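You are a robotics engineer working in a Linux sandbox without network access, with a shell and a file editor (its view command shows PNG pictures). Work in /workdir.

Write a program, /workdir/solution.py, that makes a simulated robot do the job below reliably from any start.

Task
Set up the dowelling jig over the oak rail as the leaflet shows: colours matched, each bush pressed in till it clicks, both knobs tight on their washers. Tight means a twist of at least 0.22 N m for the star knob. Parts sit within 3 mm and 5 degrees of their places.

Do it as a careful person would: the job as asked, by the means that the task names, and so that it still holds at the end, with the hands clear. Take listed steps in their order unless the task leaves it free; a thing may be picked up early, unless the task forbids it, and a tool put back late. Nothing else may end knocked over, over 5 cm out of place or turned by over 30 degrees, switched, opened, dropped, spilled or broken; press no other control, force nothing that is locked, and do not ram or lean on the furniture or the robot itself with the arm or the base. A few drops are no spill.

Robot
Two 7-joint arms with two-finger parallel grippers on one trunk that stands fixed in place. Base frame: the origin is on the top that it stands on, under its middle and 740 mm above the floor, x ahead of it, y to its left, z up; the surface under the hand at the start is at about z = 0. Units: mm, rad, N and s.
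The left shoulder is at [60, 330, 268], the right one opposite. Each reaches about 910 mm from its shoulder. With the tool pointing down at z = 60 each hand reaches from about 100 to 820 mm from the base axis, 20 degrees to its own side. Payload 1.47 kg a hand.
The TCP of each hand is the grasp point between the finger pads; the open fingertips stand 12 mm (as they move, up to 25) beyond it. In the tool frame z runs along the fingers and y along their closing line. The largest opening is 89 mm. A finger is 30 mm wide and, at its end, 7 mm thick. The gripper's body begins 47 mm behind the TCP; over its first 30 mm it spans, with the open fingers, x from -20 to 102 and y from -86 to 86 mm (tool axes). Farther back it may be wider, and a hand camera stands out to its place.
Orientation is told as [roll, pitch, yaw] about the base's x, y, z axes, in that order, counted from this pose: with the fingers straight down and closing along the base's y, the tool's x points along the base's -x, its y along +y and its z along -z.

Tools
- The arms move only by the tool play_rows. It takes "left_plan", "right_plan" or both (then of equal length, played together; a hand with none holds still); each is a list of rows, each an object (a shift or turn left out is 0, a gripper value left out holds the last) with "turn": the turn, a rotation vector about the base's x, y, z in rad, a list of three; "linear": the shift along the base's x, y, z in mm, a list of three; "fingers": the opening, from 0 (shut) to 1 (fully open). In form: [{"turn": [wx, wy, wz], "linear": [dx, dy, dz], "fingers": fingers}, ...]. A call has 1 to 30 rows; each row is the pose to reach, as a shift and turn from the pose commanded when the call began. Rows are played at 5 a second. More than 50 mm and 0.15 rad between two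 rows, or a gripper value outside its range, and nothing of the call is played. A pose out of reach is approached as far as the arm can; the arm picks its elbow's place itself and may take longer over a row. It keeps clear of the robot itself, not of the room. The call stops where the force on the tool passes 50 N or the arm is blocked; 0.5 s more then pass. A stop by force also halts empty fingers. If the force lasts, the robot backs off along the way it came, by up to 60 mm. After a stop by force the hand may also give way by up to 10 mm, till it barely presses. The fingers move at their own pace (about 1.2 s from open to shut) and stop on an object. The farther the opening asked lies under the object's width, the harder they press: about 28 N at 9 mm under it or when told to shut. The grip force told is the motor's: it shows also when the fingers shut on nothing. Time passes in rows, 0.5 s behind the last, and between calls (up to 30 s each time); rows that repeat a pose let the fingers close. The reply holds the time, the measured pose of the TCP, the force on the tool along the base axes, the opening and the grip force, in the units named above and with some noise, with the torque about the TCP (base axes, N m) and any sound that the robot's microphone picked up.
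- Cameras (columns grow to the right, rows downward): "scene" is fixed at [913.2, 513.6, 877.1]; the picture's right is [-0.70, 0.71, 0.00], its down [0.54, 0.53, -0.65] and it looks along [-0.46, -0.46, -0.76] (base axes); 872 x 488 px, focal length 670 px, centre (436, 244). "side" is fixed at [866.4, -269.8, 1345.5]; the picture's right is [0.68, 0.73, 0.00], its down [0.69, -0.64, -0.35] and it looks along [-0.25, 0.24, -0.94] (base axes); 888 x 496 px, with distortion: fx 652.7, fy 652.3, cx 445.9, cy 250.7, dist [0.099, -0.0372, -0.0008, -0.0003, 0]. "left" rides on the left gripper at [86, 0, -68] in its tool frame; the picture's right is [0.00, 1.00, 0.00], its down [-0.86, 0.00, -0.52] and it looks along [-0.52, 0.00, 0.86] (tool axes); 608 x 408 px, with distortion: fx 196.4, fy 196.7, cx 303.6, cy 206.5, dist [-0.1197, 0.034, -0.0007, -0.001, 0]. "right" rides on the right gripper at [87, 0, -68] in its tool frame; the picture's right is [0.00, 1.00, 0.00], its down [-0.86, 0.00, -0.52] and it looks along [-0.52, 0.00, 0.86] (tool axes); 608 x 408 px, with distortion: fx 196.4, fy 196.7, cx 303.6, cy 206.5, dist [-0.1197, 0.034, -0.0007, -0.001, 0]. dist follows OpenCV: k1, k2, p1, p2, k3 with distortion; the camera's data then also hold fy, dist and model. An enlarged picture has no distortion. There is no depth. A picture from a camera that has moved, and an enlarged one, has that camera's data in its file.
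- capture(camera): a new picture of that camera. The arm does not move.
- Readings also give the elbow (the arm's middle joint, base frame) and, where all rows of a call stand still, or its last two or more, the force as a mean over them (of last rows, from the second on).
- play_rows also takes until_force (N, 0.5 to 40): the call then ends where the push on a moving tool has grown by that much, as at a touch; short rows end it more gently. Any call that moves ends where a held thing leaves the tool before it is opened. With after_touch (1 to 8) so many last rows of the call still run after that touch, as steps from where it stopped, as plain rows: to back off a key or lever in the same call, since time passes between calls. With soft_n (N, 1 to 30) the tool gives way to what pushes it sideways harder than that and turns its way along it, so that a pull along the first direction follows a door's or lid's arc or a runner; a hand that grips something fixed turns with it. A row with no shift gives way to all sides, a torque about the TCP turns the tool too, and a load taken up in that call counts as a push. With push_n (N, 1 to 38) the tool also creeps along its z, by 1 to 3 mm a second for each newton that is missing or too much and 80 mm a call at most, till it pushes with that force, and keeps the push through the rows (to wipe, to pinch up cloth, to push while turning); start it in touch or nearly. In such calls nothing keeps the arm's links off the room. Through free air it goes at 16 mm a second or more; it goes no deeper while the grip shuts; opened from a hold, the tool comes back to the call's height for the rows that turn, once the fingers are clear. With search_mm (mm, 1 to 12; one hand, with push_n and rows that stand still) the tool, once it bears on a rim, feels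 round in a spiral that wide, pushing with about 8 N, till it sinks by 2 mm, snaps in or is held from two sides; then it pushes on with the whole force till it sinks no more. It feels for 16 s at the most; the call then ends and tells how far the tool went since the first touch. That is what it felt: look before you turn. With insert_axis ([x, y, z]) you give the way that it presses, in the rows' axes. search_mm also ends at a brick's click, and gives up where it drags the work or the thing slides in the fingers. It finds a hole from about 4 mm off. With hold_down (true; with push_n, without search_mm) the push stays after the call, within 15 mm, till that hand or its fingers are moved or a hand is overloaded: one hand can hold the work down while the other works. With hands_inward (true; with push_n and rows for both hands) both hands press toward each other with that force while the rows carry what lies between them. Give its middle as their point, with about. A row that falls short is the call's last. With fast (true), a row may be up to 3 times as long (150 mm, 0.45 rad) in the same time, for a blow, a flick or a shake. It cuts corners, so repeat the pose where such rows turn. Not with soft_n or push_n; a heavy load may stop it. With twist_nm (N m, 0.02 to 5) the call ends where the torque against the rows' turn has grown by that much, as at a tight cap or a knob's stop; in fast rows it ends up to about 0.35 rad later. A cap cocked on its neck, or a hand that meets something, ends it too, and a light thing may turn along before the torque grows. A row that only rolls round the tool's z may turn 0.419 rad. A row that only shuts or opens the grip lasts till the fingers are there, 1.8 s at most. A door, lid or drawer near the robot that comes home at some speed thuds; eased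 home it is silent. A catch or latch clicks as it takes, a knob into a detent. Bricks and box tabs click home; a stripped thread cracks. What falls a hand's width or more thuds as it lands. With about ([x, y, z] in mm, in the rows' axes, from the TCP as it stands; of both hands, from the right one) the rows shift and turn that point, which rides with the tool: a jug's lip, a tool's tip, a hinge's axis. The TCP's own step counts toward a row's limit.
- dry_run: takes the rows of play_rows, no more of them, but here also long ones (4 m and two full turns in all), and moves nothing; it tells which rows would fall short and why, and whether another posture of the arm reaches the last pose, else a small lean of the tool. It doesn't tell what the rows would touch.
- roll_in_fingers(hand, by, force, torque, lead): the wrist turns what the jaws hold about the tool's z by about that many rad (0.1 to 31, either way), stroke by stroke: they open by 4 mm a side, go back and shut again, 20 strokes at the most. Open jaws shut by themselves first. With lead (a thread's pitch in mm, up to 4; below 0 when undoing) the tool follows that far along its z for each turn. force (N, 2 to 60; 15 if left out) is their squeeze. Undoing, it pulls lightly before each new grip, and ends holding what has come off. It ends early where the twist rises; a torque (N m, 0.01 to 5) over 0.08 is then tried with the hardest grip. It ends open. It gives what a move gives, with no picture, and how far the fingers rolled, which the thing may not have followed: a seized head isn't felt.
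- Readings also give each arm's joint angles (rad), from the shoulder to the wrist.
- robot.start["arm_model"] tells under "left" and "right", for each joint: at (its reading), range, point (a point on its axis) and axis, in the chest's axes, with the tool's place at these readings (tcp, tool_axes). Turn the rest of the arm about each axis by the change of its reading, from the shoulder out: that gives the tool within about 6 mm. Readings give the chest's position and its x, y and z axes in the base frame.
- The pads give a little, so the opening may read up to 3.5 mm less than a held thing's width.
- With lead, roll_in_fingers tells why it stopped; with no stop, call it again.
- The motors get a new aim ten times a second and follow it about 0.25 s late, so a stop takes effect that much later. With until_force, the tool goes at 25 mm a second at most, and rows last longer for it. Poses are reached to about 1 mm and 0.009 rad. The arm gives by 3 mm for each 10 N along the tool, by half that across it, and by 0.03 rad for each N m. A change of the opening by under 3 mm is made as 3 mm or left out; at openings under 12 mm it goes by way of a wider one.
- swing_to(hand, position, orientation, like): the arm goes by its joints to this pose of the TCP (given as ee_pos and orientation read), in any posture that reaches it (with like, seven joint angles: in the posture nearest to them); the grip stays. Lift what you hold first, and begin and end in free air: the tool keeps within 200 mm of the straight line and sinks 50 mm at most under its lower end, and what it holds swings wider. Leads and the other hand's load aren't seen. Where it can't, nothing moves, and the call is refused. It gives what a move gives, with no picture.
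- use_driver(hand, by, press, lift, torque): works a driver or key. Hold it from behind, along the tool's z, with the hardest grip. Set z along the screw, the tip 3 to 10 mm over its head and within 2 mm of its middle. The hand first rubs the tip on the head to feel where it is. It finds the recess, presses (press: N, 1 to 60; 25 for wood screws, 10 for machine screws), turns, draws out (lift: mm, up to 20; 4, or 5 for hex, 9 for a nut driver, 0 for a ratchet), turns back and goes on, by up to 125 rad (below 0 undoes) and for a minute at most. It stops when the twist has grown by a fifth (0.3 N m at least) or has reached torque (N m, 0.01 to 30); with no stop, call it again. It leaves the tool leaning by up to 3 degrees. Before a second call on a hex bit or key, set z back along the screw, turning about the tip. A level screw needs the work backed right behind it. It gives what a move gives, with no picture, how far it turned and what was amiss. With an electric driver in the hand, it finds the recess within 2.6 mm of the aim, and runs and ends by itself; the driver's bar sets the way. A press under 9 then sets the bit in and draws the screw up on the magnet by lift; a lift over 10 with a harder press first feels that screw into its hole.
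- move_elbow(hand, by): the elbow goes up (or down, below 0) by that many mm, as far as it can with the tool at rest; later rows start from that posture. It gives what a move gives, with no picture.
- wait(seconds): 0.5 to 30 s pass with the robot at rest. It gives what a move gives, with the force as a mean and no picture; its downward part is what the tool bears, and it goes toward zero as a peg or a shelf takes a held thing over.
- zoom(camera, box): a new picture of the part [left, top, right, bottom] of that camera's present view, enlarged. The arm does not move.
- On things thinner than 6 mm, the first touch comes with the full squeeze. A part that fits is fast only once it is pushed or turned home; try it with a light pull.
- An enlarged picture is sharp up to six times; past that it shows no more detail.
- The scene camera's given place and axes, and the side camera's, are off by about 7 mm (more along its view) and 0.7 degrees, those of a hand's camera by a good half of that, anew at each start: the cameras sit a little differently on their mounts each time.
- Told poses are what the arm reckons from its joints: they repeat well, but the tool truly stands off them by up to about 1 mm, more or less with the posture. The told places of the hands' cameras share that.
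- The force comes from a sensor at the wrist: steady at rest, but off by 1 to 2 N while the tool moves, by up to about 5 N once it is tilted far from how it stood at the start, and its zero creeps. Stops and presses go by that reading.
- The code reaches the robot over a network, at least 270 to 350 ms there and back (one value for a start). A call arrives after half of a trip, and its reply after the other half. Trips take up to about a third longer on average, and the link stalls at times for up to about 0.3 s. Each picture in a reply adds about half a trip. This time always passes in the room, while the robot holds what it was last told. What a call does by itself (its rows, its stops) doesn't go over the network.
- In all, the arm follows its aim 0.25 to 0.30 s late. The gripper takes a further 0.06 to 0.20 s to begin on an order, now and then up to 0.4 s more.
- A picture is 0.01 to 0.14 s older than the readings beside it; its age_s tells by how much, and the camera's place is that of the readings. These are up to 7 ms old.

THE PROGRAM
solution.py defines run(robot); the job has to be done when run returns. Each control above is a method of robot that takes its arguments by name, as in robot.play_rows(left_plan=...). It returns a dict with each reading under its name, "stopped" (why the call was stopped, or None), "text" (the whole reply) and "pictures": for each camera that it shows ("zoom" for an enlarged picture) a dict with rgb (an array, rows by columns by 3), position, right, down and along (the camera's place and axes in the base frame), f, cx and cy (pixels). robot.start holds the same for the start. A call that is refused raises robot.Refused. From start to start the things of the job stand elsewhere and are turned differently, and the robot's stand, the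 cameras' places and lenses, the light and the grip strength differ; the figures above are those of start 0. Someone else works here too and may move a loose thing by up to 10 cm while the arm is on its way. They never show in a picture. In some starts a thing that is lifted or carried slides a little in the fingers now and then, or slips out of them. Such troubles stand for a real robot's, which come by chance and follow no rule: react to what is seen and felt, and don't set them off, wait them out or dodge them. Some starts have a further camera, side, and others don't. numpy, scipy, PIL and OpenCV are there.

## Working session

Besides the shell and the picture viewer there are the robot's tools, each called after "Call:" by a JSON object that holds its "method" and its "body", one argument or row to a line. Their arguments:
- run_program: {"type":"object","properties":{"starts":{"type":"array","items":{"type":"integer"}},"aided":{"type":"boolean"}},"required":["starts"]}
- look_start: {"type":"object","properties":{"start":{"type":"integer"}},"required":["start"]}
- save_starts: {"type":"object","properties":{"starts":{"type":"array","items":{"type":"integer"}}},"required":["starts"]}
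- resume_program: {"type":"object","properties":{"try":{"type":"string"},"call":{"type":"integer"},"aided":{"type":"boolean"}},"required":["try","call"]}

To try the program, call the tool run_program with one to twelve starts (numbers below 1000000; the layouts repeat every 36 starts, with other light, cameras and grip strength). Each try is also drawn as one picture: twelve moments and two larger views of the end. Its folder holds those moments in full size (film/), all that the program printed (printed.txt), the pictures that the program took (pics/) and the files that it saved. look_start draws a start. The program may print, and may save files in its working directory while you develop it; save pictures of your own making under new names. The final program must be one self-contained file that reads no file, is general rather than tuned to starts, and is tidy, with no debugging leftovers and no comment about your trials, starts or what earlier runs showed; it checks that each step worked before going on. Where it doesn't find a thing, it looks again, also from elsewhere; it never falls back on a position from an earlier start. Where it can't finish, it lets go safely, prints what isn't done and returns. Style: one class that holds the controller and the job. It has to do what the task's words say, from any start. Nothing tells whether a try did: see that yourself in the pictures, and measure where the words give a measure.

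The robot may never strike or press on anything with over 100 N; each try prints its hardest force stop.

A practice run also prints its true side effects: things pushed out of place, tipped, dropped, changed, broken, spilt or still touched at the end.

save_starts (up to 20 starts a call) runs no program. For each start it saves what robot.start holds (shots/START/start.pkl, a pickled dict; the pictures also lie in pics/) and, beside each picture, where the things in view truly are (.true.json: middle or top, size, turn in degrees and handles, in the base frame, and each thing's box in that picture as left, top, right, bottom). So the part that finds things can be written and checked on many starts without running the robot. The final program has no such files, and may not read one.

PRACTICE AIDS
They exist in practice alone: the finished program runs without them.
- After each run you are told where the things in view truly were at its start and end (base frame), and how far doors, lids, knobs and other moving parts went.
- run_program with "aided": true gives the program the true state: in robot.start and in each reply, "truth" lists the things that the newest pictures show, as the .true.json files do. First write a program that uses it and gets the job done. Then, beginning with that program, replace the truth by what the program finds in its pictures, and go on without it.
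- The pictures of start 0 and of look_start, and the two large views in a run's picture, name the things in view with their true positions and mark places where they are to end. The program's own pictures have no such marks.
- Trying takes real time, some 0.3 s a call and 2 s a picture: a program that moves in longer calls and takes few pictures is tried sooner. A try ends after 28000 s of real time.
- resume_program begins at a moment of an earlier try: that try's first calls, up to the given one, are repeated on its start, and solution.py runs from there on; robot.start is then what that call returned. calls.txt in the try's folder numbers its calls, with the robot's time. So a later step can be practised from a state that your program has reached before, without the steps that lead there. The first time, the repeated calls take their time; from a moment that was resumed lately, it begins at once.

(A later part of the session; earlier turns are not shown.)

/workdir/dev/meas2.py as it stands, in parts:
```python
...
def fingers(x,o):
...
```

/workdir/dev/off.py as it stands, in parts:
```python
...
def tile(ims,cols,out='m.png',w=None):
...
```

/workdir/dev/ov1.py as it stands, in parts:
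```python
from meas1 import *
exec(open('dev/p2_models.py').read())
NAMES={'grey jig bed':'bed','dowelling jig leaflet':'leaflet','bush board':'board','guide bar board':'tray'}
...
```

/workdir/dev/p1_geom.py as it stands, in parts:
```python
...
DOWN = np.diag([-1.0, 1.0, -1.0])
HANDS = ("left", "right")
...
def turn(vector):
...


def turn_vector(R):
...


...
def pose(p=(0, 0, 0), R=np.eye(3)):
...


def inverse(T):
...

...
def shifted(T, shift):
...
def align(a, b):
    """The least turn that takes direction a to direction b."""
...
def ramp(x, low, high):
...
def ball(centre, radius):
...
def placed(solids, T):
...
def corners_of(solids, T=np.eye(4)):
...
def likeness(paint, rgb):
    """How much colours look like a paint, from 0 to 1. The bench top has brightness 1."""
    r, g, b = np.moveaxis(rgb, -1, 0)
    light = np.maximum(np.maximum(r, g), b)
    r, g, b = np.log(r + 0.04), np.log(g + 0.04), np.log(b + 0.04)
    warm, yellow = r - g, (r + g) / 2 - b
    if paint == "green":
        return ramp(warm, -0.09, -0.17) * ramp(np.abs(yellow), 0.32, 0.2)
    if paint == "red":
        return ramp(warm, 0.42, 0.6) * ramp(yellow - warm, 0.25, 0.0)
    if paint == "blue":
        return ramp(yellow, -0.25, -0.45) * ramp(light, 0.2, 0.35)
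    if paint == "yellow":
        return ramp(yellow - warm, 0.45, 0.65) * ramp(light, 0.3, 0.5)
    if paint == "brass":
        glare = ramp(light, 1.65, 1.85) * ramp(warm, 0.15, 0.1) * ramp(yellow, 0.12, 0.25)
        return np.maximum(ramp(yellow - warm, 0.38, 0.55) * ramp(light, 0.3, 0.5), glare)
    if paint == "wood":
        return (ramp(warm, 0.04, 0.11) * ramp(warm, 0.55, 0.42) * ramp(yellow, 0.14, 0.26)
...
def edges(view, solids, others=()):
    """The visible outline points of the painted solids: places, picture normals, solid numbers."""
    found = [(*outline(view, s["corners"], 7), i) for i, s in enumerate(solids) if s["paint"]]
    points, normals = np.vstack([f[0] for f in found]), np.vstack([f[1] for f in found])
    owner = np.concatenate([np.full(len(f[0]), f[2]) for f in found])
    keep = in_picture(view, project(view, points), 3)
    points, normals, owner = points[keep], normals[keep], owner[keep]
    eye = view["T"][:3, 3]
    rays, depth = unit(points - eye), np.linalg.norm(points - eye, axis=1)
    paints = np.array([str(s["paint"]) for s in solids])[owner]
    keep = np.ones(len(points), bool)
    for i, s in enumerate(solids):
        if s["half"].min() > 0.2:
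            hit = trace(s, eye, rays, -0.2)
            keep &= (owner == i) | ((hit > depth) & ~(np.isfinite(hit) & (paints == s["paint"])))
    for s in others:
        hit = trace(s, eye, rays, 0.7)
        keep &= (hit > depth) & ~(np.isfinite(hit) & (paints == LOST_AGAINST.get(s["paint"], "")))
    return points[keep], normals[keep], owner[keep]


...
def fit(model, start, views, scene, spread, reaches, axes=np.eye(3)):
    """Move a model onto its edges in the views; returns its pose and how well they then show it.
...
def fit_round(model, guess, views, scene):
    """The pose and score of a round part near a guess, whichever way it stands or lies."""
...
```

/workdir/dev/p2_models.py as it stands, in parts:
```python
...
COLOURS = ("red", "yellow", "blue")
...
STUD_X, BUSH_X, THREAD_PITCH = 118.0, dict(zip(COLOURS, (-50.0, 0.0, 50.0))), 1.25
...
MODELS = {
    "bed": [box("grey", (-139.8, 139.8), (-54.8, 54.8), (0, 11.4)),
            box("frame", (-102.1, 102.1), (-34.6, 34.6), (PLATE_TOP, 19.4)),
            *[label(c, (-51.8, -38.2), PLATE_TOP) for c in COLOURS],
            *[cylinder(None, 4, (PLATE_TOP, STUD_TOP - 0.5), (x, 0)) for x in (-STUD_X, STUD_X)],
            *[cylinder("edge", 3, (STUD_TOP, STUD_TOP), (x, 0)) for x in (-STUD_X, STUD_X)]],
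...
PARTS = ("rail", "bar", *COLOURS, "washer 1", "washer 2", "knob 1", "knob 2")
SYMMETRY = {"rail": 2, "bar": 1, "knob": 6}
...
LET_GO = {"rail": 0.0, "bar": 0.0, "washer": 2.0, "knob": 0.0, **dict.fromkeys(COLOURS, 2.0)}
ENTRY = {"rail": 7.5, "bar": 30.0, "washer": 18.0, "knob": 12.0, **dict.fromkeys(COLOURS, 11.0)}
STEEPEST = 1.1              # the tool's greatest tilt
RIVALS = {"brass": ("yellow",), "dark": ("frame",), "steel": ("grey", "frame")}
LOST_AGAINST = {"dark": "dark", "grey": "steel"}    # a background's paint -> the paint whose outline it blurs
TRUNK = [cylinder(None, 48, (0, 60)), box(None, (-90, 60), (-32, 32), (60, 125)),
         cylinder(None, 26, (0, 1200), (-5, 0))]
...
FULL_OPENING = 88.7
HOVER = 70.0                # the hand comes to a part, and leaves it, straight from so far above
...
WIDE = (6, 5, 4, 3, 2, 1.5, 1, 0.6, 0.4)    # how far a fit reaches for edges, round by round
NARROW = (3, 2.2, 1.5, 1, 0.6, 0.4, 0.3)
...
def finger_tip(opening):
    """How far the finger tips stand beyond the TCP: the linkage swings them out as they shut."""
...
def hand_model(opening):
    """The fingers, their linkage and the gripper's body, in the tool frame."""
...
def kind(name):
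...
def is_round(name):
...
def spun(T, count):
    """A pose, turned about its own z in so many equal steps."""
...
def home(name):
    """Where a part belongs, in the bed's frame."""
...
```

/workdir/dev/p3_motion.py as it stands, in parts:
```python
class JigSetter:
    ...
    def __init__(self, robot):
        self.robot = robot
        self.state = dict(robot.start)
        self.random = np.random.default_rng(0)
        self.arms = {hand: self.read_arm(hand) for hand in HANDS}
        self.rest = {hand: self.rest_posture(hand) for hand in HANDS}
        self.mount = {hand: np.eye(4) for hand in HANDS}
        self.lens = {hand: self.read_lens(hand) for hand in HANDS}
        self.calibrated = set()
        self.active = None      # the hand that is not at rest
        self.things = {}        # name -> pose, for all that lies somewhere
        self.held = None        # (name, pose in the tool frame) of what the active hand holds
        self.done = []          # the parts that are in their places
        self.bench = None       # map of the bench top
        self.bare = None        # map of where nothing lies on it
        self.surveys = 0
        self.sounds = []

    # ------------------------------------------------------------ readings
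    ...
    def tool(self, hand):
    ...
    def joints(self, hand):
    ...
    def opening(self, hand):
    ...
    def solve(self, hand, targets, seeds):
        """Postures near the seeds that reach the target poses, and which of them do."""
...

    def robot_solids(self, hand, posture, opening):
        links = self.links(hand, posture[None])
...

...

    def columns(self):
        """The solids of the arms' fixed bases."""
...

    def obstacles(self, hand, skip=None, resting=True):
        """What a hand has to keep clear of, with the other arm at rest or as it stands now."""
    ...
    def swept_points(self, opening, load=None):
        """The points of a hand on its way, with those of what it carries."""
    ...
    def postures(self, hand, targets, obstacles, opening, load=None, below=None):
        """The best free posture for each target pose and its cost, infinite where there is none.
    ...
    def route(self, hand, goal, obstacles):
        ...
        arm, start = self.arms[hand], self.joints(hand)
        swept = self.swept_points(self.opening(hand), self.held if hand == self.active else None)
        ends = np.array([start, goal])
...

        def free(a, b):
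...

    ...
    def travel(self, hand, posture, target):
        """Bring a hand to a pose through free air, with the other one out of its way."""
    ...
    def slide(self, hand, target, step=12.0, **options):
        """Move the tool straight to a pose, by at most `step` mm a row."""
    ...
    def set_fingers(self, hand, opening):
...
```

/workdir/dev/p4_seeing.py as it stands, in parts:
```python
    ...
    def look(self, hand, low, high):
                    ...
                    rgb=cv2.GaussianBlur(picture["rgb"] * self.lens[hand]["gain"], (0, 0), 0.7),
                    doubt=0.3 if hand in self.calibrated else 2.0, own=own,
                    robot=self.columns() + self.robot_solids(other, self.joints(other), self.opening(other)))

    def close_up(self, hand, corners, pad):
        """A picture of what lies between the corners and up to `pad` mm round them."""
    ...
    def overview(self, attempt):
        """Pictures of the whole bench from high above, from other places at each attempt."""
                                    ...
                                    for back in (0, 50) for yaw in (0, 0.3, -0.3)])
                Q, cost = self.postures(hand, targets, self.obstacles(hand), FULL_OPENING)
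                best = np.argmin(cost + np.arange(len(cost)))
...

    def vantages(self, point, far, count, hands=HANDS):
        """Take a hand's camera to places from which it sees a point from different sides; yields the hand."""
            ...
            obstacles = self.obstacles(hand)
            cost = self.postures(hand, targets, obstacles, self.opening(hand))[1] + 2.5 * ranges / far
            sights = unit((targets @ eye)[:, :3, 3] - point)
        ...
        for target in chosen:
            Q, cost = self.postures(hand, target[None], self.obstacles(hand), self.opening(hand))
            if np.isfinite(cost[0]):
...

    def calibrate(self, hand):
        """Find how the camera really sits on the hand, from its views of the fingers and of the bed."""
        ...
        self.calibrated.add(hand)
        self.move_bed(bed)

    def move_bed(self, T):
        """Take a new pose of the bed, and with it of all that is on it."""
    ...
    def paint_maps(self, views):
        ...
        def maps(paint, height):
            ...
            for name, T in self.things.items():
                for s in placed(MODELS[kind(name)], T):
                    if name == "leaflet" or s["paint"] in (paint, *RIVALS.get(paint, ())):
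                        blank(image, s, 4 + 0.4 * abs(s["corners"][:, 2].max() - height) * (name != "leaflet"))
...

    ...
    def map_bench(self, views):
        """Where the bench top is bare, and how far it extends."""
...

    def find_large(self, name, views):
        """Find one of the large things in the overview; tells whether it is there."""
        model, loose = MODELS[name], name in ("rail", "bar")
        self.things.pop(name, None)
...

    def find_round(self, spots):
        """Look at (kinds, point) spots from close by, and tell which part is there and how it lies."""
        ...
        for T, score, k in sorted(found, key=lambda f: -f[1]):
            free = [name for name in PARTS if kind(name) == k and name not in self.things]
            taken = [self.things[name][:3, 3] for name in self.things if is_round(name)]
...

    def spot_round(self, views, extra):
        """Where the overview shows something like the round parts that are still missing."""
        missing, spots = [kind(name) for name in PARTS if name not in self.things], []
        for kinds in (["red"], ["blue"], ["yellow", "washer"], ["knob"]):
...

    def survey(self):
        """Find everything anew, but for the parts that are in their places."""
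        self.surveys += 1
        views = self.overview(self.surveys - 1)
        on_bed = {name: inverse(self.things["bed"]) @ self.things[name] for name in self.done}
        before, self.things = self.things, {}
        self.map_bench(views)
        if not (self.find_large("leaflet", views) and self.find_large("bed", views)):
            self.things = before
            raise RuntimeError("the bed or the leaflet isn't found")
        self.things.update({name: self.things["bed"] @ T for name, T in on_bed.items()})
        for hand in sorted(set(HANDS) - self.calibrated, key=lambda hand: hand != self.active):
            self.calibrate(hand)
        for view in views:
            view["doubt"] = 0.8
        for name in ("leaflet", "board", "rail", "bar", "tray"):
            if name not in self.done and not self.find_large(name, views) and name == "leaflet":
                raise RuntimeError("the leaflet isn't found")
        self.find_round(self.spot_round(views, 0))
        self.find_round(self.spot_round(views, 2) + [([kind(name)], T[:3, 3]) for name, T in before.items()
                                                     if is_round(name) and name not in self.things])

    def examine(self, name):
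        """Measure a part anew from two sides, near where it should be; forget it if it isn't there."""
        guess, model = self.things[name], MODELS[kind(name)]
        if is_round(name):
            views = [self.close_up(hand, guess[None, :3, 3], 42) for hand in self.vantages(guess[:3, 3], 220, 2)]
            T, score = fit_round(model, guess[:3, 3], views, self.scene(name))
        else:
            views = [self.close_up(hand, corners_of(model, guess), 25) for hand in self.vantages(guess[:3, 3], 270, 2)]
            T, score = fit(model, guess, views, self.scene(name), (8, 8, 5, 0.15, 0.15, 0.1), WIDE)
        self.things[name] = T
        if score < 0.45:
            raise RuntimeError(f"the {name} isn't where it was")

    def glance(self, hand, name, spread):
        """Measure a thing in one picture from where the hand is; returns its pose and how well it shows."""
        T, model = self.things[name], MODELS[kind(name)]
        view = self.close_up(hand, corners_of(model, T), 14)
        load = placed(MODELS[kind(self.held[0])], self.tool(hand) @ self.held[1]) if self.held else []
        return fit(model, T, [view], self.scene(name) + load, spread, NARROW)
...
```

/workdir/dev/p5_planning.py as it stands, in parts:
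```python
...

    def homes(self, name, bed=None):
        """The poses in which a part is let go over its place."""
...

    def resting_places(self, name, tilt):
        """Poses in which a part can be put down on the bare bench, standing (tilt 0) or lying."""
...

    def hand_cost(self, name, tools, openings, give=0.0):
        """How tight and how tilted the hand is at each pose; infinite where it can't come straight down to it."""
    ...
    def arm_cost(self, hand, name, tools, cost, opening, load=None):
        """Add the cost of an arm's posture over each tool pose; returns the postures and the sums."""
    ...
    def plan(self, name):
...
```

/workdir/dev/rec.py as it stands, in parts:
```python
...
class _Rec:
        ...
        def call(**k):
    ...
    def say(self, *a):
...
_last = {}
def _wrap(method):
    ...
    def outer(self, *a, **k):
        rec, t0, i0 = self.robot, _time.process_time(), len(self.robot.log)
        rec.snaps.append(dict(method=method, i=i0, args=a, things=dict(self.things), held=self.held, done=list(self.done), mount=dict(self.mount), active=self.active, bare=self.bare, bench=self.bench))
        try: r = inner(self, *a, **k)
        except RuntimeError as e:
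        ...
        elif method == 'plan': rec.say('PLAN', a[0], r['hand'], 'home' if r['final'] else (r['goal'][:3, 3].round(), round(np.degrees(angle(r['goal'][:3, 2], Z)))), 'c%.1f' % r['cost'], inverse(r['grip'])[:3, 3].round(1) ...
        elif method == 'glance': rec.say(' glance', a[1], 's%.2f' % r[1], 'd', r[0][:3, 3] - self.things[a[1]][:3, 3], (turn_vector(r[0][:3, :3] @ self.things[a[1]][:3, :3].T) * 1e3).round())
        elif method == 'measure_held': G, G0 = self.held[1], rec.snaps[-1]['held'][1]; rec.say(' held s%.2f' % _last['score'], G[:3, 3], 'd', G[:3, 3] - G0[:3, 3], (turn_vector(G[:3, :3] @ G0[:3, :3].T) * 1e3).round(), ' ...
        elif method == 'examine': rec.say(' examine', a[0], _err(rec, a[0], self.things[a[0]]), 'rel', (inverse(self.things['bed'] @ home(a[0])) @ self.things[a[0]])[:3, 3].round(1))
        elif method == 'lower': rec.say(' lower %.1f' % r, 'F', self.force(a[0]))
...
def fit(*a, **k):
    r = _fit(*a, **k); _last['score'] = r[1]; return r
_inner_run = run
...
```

View /workdir/m.png

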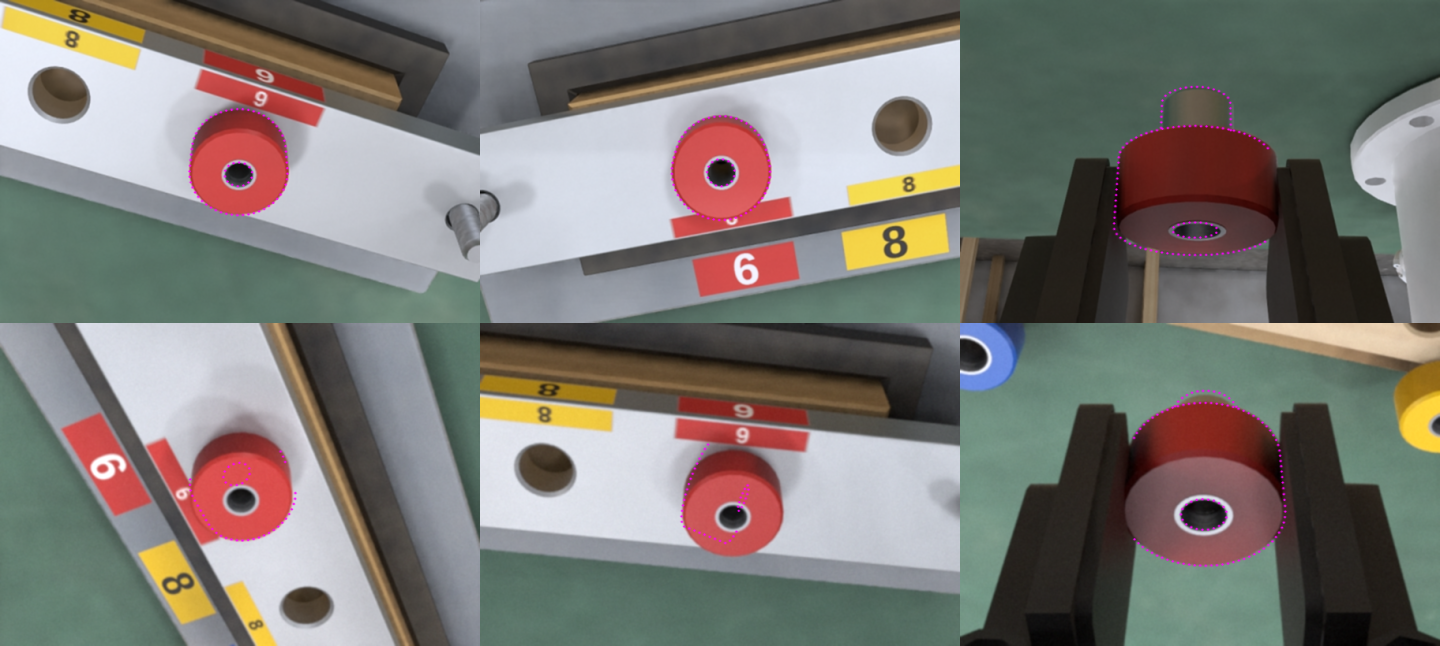

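```bash
cd /workdir && python3 - <<'E'
import re
def sub(f,*pairs):
    s=open(f).read()
    for a,b in zip(pairs[::2],pairs[1::2]):
        assert s.count(a)==1,(f,a,s.count(a))
        s=s.replace(a,b)
    open(f,'w').write(s)
open('dev/sub.py','w').write('''def sub(f,*pairs):
    f='/workdir/dev/'+f; s=open(f).read()
    for a,b in zip(pairs[::2],pairs[1::2]):
        if isinstance(a,tuple):
            assert s.count(a[0])==1,(f,a,s.count(a[0])); i=s.index(a[0]); j=s.index(a[1],i+1) if a[1] else len(s); s=s[:i]+b+s[j:]
        else:
            assert s.count(a)==1,(f,a,s.count(a)); s=s.replace(a,b)
    open(f,'w').write(s)
''')
E
cat > /tmp/e.py <<'E'
exec(open('/workdir/dev/sub.py').read())
sub('p1_geom.py',
"""        return ramp(warm, 0.42, 0.6) * ramp(yellow - warm, 0.25, 0.0)
""","""        glare = ramp(warm, 0.15, 0.28) * ramp(g - b, 0.1, 0.03)
        return np.maximum(ramp(warm, 0.42, 0.6) * ramp(yellow - warm, 0.25, 0.0), glare)
""",
"""            keep &= (owner == i) | ((hit > depth) & ~(np.isfinite(hit) & (paints == s["paint"])))
""","""            lost = (paints == s["paint"]) | (paints == LOST_AGAINST.get(s["paint"], ""))
            keep &= (owner == i) | ((hit > depth) & ~(np.isfinite(hit) & lost))
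""")
sub('p3_motion.py',
("        self.active = None      #","    # ---"),
'''        self.active = None                  # the hand that is not at rest
        self.things = {}                    # name -> pose, for all that lies loose
        self.held = dict.fromkeys(HANDS)    # (name, pose in the tool frame) of what a hand holds
        self.done = []                      # the parts that are in their places
        self.bench = None                   # map of the bench top
        self.bare = None                    # map of where nothing lies on it
        self.surveys = 0

''',
("    def robot_solids(self","    def columns(self"),
'''    def model(self, name):
        """The solids of a thing; the bed's include those of the parts that are in their places."""
        extra = [s for part in self.done for s in placed(MODELS[kind(part)], home(part))] if name == "bed" else []
        return MODELS[kind(name)] + extra

    def scene(self, skip=None):
        """The solids of the trunk and of all known things."""
        things = [placed(self.model(name), T) for name, T in self.things.items() if name != skip]
        return TRUNK + [s for solids in things for s in solids if s["half"].min() > 0.2]

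    def load(self, hand):
        """The solids of what a hand holds, in its tool frame."""
        return placed(self.model(self.held[hand][0]), self.held[hand][1])[:2] if self.held[hand] else []

    def robot_solids(self, hand, posture, opening):
        links = self.links(hand, posture[None])
        balls = [ball(c, r) for c, r in zip(self.balls(hand, links)[0], self.arms[hand]["radii"])]
        return balls + placed(hand_model(opening) + self.load(hand), links[0, 7] @ self.arms[hand]["tool"])

''',
"self.held if hand == self.active else None)","self.held[hand])")
sub('p4_seeing.py',
"""doubt=0.3 if hand in self.calibrated else 2.0, own=own,
""","""doubt=0.3 if hand in self.calibrated else 2.0,
                    own=own + placed(self.load(hand), self.tool(hand)), fingers=own,
""",
"cost = self.postures(hand, targets, self.obstacles(hand), FULL_OPENING)","cost = self.postures(hand, targets, self.obstacles(hand), FULL_OPENING, self.held[hand])",
"cost = self.postures(hand, targets, obstacles, self.opening(hand))[1] + 2.5 * ranges / far",
"cost = self.postures(hand, targets, obstacles, self.opening(hand), self.held[hand])[1]\n            cost += 2.5 * ranges / far + 4 * bool(self.held[hand])",
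"target[None], self.obstacles(hand), self.opening(hand))","target[None], self.obstacles(hand), self.opening(hand), self.held[hand])",
("        self.move_bed(bed)","    # ---"),"""        self.things["bed"] = bed

""",
"for s in placed(MODELS[kind(name)], T):\n                    if name","for s in placed(self.model(name), T):\n                    if name",
'model, loose = MODELS[name], name in','model, loose = self.model(name), name in',
"free = [name for name in PARTS if kind(name) == k and name not in self.things]","free = [name for name in self.missing() if kind(name) == k]",
"missing, spots = [kind(name) for name in PARTS if name not in self.things], []","missing, spots = [kind(name) for name in self.missing()], []",
"    def find_large(self",'''    def missing(self):
        """The parts whose whereabouts aren't known."""
        known = [*self.things, *self.done, *(load[0] for load in self.held.values() if load)]
        return [name for name in PARTS if name not in known]

    def find_large(self''',
("    def survey(self)",None),
'''    def survey(self):
        """Find everything anew."""
        self.surveys += 1
        views = self.overview(self.surveys - 1)
        before, self.things = self.things, {}
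        self.map_bench(views)
        if not (self.find_large("leaflet", views) and self.find_large("bed", views)):
            self.things = before
            raise RuntimeError("the bed or the leaflet isn't found")
        for hand in sorted(set(HANDS) - self.calibrated, key=lambda hand: hand != self.active):
            self.calibrate(hand)
        for view in views:
            view["doubt"] = 0.8
        for name in ("leaflet", "board", "rail", "bar", "tray"):
            if (name not in PARTS or name in self.missing()) and not self.find_large(name, views) and name == "leaflet":
                raise RuntimeError("the leaflet isn't found")
        self.find_round(self.spot_round(views, 0))
        self.find_round(self.spot_round(views, 2) + [([kind(name)], before[name][:3, 3]) for name in self.missing()
                                                     if is_round(name) and name in before])

    def examine(self, name):
        """Measure a part anew from two sides, near where it should be."""
        guess, model, scene = self.things[name], self.model(name), self.scene(name)
        far, pad, corners = (220, 42, guess[None, :3, 3]) if is_round(name) else (270, 25, corners_of(model, guess))
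        views = [self.close_up(hand, corners, pad) for hand in self.vantages(guess[:3, 3], far, 2)]
        starts = spun(guess, 18)[:3] if kind(name) == "knob" else [guess]
        fits = [fit(model, start, views, scene, (6, 6, 5, 0.15, 0.15, 0.2), reaches)
                for start in starts for reaches in (NARROW, WIDE)]
        if is_round(name) and max(score for _, score in fits) < 0.75:
            fits.append(fit_round(model, guess[:3, 3], views, scene))
        self.things[name], score = max(fits, key=lambda f: f[1])
        if score < 0.45:
            raise RuntimeError(f"the {name} isn't where it was")

    def glance(self, hand, name, spread):
        """Measure a thing anew in one picture from where the hand is; tells whether it is still about there."""
        before, model = self.things[name], self.model(name)
        view = self.close_up(hand, corners_of(model, before), 14)
        T, score = fit(model, before, [view], self.scene(name), spread, NARROW)
        if score < 0.5 or np.linalg.norm(T[:3, 3] - before[:3, 3]) > 5:
            return False
        self.things[name] = T
        return True

    def measure_held(self, hand):
        """Find how the part really sits between the fingers."""
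        (name, expected), tool, scene = self.held[hand], self.tool(hand), self.scene()
        model, axes = self.model(name), tool[:3, :3]
        view = self.close_up(hand, corners_of(model, tool @ expected), 12)
        views = [dict(view, own=view["fingers"])]
        spread = (4, 0.25, 4, 0.012, 0.15, 0.03 if is_round(name) else 0.008)
        fits = [fit(model, tool @ expected, views, scene, spread, NARROW[skip:], axes) for skip in (3, 0)]
        if max(score for _, score in fits) < 0.7:
            starts = [tool @ pose(shift) @ pose(expected[:3, 3], turn(lean * Y) @ expected[:3, :3])
                      for shift in (-7 * X, 7 * X, 6 * Z) for lean in ((-0.4, 0, 0.4) if is_round(name) else (0,))]
            fits += [fit(model, start, views, scene, spread, WIDE, axes) for start in starts]
        T, score = max(fits, key=lambda f: f[1] + 0.02 * (f is fits[0]))
        if score < 0.35:
            raise RuntimeError(f"the {name} isn't seen in the fingers")
        self.held[hand] = name, inverse(tool) @ T
''')
sub('p5_planning.py',
("    def homes(self","    def resting_places"),
'''    def homes(self, name):
        """The poses in which a part is let go over its place."""
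        T = self.things["bed"] @ shifted(home(name), LET_GO[kind(name)] * Z)
        return spun(T, 24 if is_round(name) else SYMMETRY[name])

''')
sub('rec.py',
"things=dict(self.things), held=self.held,","things=dict(self.things), held=dict(self.held),",
"""rec.say(' glance', a[1], 's%.2f' % r[1], 'd', r[0][:3, 3] - self.things[a[1]][:3, 3], (turn_vector(r[0][:3, :3] @ self.things[a[1]][:3, :3].T) * 1e3).round())""",
"""T, T0 = _last['T'], snap['things'][a[1]]; rec.say(' glance', a[1], 's%.2f' % _last['score'], 'd', (T[:3, 3] - T0[:3, 3]).round(1), (turn_vector(T[:3, :3] @ T0[:3, :3].T) * 1e3).round(), '' if r else 'FAILED')""",
"G, G0 = self.held[1], rec.snaps[-1]['held'][1]; rec.say(' held s%.2f' % _last['score'], G[:3, 3], 'd', G[:3, 3] - G0[:3, 3],","G, G0 = self.held[a[0]][1], snap['held'][a[0]][1]; rec.say(' held s%.2f' % _last['best'], G[:3, 3].round(1), 'd', (G[:3, 3] - G0[:3, 3]).round(1),",
"        try: r = inner(self, *a, **k)","        snap = rec.snaps[-1]; _last['best'] = 0\n        try: r = inner(self, *a, **k)",
"_last['score'] = r[1]; return r","_last.update(score=r[1], T=r[0], best=max(r[1], _last.get('best', 0))); return r",
"rec.say(' examine', a[0],","rec.say(' examine', a[0], 's%.2f' % _last['best'],")
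E
python3 /tmp/e.py
cat > dev/p6_job.py <<'E'

    # ------------------------------------------------------------ handling

    def lower(self, hand, target, force, **options):
        """Go down to a pose till something bears the hand up; returns how far above the pose that is."""
        self.slide(hand, target, 4, until_force=force, **options)
        return float(self.tool(hand)[2, 3] - target[2, 3])

    def lift(self, hand):
        self.slide(hand, shifted(self.tool(hand), HOVER * Z), 8)

    def check_grip(self, hand, width):
        name = self.held[hand][0]
        if not -5 < self.opening(hand) - width < 3:
            raise RuntimeError(f"the {name} isn't in the fingers")

    def pick(self, name, move):
        """Take a part and lift it; tells whether it still lay where the move was planned for."""
        hand, grip, before = move["hand"], move["grip"], self.things[name]
        self.set_fingers(hand, move["width"] + move["gap"])
        self.travel(hand, move["posture"], shifted(move["part"] @ grip, HOVER * Z))
        if not self.glance(hand, name, (4, 4, 1.2, 0.03, 0.03, 0.1)):
            return False
        target = self.things[name] @ inverse(before) @ move["part"] @ grip
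        self.slide(hand, shifted(target, 0.5 * HOVER * Z))
        short = self.lower(hand, target, 6)
        if short > 3.5:
            raise RuntimeError(f"the fingers meet something over the {name}")
        self.set_fingers(hand, 0)
        self.held[hand] = name, inverse(self.tool(hand)) @ target @ inverse(grip)
        self.check_grip(hand, move["width"])
        del self.things[name]
        self.lift(hand)
        self.check_grip(hand, move["width"])
        self.measure_held(hand)
        return True

    def carry(self, hand, goals, width):
        """Bring the held part over the handiest of the goals and return that one, or None."""
        name, grip = self.held[hand][0], inverse(self.held[hand][1])
        tools = goals @ grip
        cost = self.hand_cost(name, tools, (width, width + 7), 3)
        Q, cost = self.arm_cost(hand, name, tools, cost, width, self.held[hand])
        if not np.isfinite(cost).any():
            return None
        self.travel(hand, Q[cost.argmin()], shifted(tools[cost.argmin()], HOVER * Z))
        self.check_grip(hand, width)
        self.measure_held(hand)
        return goals[cost.argmin()]

    def release(self, hand, width):
        name, T = self.held[hand][0], self.tool(hand) @ self.held[hand][1]
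        self.set_fingers(hand, width + 7)
        self.things[name], self.held[hand] = T, None
        self.lift(hand)

    def put_down(self, hand, goal, width):
        """Set the held part down where it is over the goal, till it just rests."""
        target = goal @ inverse(self.held[hand][1])
        self.slide(hand, shifted(target, 14 * Z), until_force=10)
        self.lower(hand, shifted(target, -3 * Z), 3)
        self.release(hand, width)

    def seat(self, hand, name, goal):
        """Where the held part belongs, measured from here, and turned about its axis like the goal."""
        if not self.glance(hand, "bed", (3, 3, 1, 0.003, 0.003, 0.02)):
            raise RuntimeError("the bed isn't where it was")
        seat = self.things["bed"] @ home(name)
        if is_round(name):
            return pose(seat[:3, 3], align(goal[:3, 2], Z) @ goal[:3, :3])
        return max(spun(seat, SYMMETRY[name]), key=lambda S: S[:3, 0] @ goal[:3, 0])

    def step_aside(self, hand, way):
        """Move a long part to one side, so that it doesn't hide what lies under it."""
        targets = np.array([shifted(self.tool(hand), side * way) for side in (-80, 80, -55, 55, 0)])
        Q, reached = self.solve(hand, targets, np.tile(self.joints(hand), (len(targets), 1)))
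        room = self.room(hand, Q, self.obstacles(hand), *self.swept_points(self.opening(hand), self.held[hand]))
        self.slide(hand, targets[np.argmax(reached & (room > -8))], 20)

    def insert(self, hand, goal):
        """Put the held part into its place from above; returns how far it stays over it."""
        name = self.held[hand][0]
        entry, sits = ENTRY[kind(name)], SITS[kind(name)]
        if not is_round(name):
            self.step_aside(hand, goal[:3, 1])
        goal = self.seat(hand, name, goal)
        if not is_round(name):
            self.slide(hand, shifted(goal, HOVER * Z) @ inverse(self.held[hand][1]), 20)
        self.slide(hand, shifted(goal, (entry + 15) * Z) @ inverse(self.held[hand][1]), until_force=10)
        self.measure_held(hand)
        if is_round(name):
            goal = self.seat(hand, name, goal)
        target = goal @ inverse(self.held[hand][1])
        self.slide(hand, shifted(target, (entry + 3) * Z), 6)
        self.lower(hand, shifted(target, -2 * Z), 6, soft_n=1.5)
        if self.tool(hand)[2, 3] - target[2, 3] > sits:
            self.call("play_rows", **{f"{hand}_plan": [{}, {}]}, push_n=8, search_mm=4, insert_axis=[0, 0, -1])
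        return float(self.tool(hand)[2, 3] - target[2, 3])

    def press(self, name):
        """Push a bush home with the shut finger tips."""
        top = self.things[name][:3, 3] + 6 * Z
        tools = spun(pose(top + finger_tip(0) * Z, DOWN), 24)
        cost = self.hand_cost(name, tools, (0,))
        options = [(*self.arm_cost(hand, name, tools, cost + (hand != self.active), 0), hand) for hand in HANDS]
        Q, cost, hand = min(options, key=lambda option: option[1].min())
        if not np.isfinite(cost.min()):
            raise RuntimeError(f"no hand gets over the {name} bush")
        target = tools[cost.argmin()]
        self.set_fingers(hand, 0)
        self.travel(hand, Q[cost.argmin()], shifted(target, HOVER * Z))
        self.slide(hand, shifted(target, 8 * Z))
        self.lower(hand, shifted(target, -6 * Z), 3)
        for force in (10, 15, 20, 25, 30, 38):
            reply = self.call("play_rows", **{f"{hand}_plan": [{}] * 3}, push_n=force)
            if "click" in reply["text"]:
                break
        self.slide(hand, shifted(target, HOVER * Z))
        self.set_fingers(hand, 40)

    def screw(self, hand):
        for _ in range(4):
            reply = self.call("roll_in_fingers", hand=hand, by=31, force=20, torque=0.35, lead=THREAD_PITCH)
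            if reply["stopped"]:
                break

    def install(self, name):
        for _ in range(5):
            move = self.plan(name)
            hand, width = move["hand"], move["width"]
            if not self.pick(name, move):
                self.examine(name)
                continue
            goal = self.carry(hand, self.homes(name) if move["final"] else move["goal"][None], width)
            if goal is None:
                raise RuntimeError("no way to put it")
            if not move["final"]:
                self.put_down(hand, goal, width)
                self.examine(name)
                continue
            self.insert(hand, goal)
            if kind(name) == "knob":
                self.screw(hand)
            self.release(hand, width)
            self.examine(name)
            if name in COLOURS:
                self.press(name)
                self.examine(name)
            del self.things[name]
            self.done.append(name)
            return

    def run(self):
        self.survey()
        for name in PARTS:
            self.install(name)
E
python3 - <<'E'
exec(open('/workdir/dev/sub.py').read())
sub('p2_models.py','STEEPEST = 1.1','SITS = {"rail": 2.5, "bar": 3.0, "washer": 9.0, "knob": 11.0, **dict.fromkeys(COLOURS, 5.0)}\nSTEEPEST = 1.1')
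E
./build.sh dev
```

```text
1566 solution.py
```

Call:
{"method": "run_program", "body": {
  "starts": [15,12],
  "aided": true
}}

```text
start 15: the program ran to its end; ended at 933 s after 327 calls; force stops 0; side effects: none; picture: runs/014_start15/film.png
truly, at the start (base frame, mm): grey jig bed middle [272.0, 173.0, 33.0], turned 12.0 degrees; oak rail middle [257.0, 424.0, 21.0], turned -98.0 degrees; guide bar middle [336.0, 443.0, 23.0], turned -98.0 degrees; thick washer middle [297.0, -125.0, 20.0], turned -90.0 degrees; thick washer middle [297.0, -215.0, 20.0], turned -90.0 degrees; red drill bush middle [199.0, -193.0, 12.0], turned -1.0 degrees; yellow drill bush middle [215.0, -256.0, 21.0], turned 13.0 degrees; blue drill bush middle [346.0, -169.0, 21.0], turned -83.0 degrees; star knob middle [389.0, -114.0, 24.0], turned -145.0 degrees; star knob middle [378.0, -260.0, 24.0], turned -13.0 degrees; dowelling jig leaflet middle [543.0, 107.0, 133.0], turned -88.0 degrees; bush board middle [300.0, -170.0, 11.0], turned -90.0 degrees; guide bar board middle [301.0, 448.0, 9.0], turned -98.0 degrees
truly, at the end (base frame, mm): grey jig bed middle [272.0, 172.0, 33.0], turned 12.0 degrees; oak rail middle [271.0, 172.0, 24.0], turned -168.0 degrees; guide bar middle [272.0, 173.0, 42.0], turned 12.0 degrees; thick washer middle [157.0, 148.0, 52.0], turned 73.0 degrees; thick washer middle [386.0, 197.0, 50.0], turned -43.0 degrees; red drill bush middle [223.0, 162.0, 49.0], turned -44.0 degrees; yellow drill bush middle [272.0, 173.0, 49.0], turned -35.0 degrees; blue drill bush middle [321.0, 183.0, 48.0], turned 40.0 degrees; star knob middle [156.0, 148.0, 69.0], turned 61.0 degrees; star knob middle [387.0, 197.0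, 68.0], turned -174.0 degrees; guide bar board middle [301.0, 448.0, 9.0], turned -98.0 degrees; dowelling jig leaflet middle [543.0, 107.0, 133.0], turned -88.0 degrees; bush board middle [300.0, -170.0, 11.0], turned -90.0 degrees; orange work shirt middle [73.0, 780.0, 11.0], its own corners (two of the hem, then the upper outer ends) [[231.0, 825.0, 9.0], [231.0, 733.0, 10.0], [128.0, 680.0, 10.0], [128.0, 881.0, 10.0]], the middle of its top edge [256.0, 780.0, 2.0], 29% lying open

start 12: the program ran to its end; ended at 406 s after 238 calls; force stops 0; side effects: none; picture: runs/014_start12/film.png
truly, at the start (base frame, mm): grey jig bed middle [313.0, -134.0, 33.0], turned 24.0 degrees; oak rail middle [120.0, 21.0, 21.0], turned -45.0 degrees; guide bar middle [191.0, 144.0, 10.0], turned -44.0 degrees; thick washer middle [511.0, -303.0, 20.0], turned -45.0 degrees; thick washer middle [574.0, -366.0, 20.0], turned -45.0 degrees; red drill bush middle [598.0, -404.0, 21.0], turned -121.0 degrees; yellow drill bush middle [515.0, -448.0, 12.0], turned 37.0 degrees; blue drill bush middle [424.0, -353.0, 12.0], turned 72.0 degrees; star knob middle [554.0, -259.0, 24.0], turned -45.0 degrees; star knob middle [616.0, -336.0, 24.0], turned 27.0 degrees; dowelling jig leaflet middle [531.0, 53.0, 133.0], turned -43.0 degrees; bush board middle [545.0, -332.0, 11.0], turned -45.0 degrees
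truly, at the end (base frame, mm): grey jig bed middle [313.0, -134.0, 33.0], turned 24.0 degrees; oak rail middle [313.0, -133.0, 24.0], turned 24.0 degrees; guide bar middle [314.0, -134.0, 42.0], turned 24.0 degrees; thick washer middle [511.0, -302.0, 20.0], turned -49.0 degrees; thick washer middle [574.0, -366.0, 20.0], turned -45.0 degrees; red drill bush middle [268.0, -154.0, 49.0], turned -73.0 degrees; yellow drill bush middle [314.0, -134.0, 49.0], turned 61.0 degrees; blue drill bush middle [359.0, -113.0, 49.0], turned 123.0 degrees; star knob middle [554.0, -259.0, 24.0], turned -45.0 degrees; star knob middle [616.0, -336.0, 24.0], turned 27.0 degrees; bush board middle [545.0, -332.0, 11.0], turned -45.0 degrees; dowelling jig leaflet middle [531.0, 53.0, 133.0], turned -43.0 degrees
CRASH RuntimeError: the washer 1 isn't in the fingers
```

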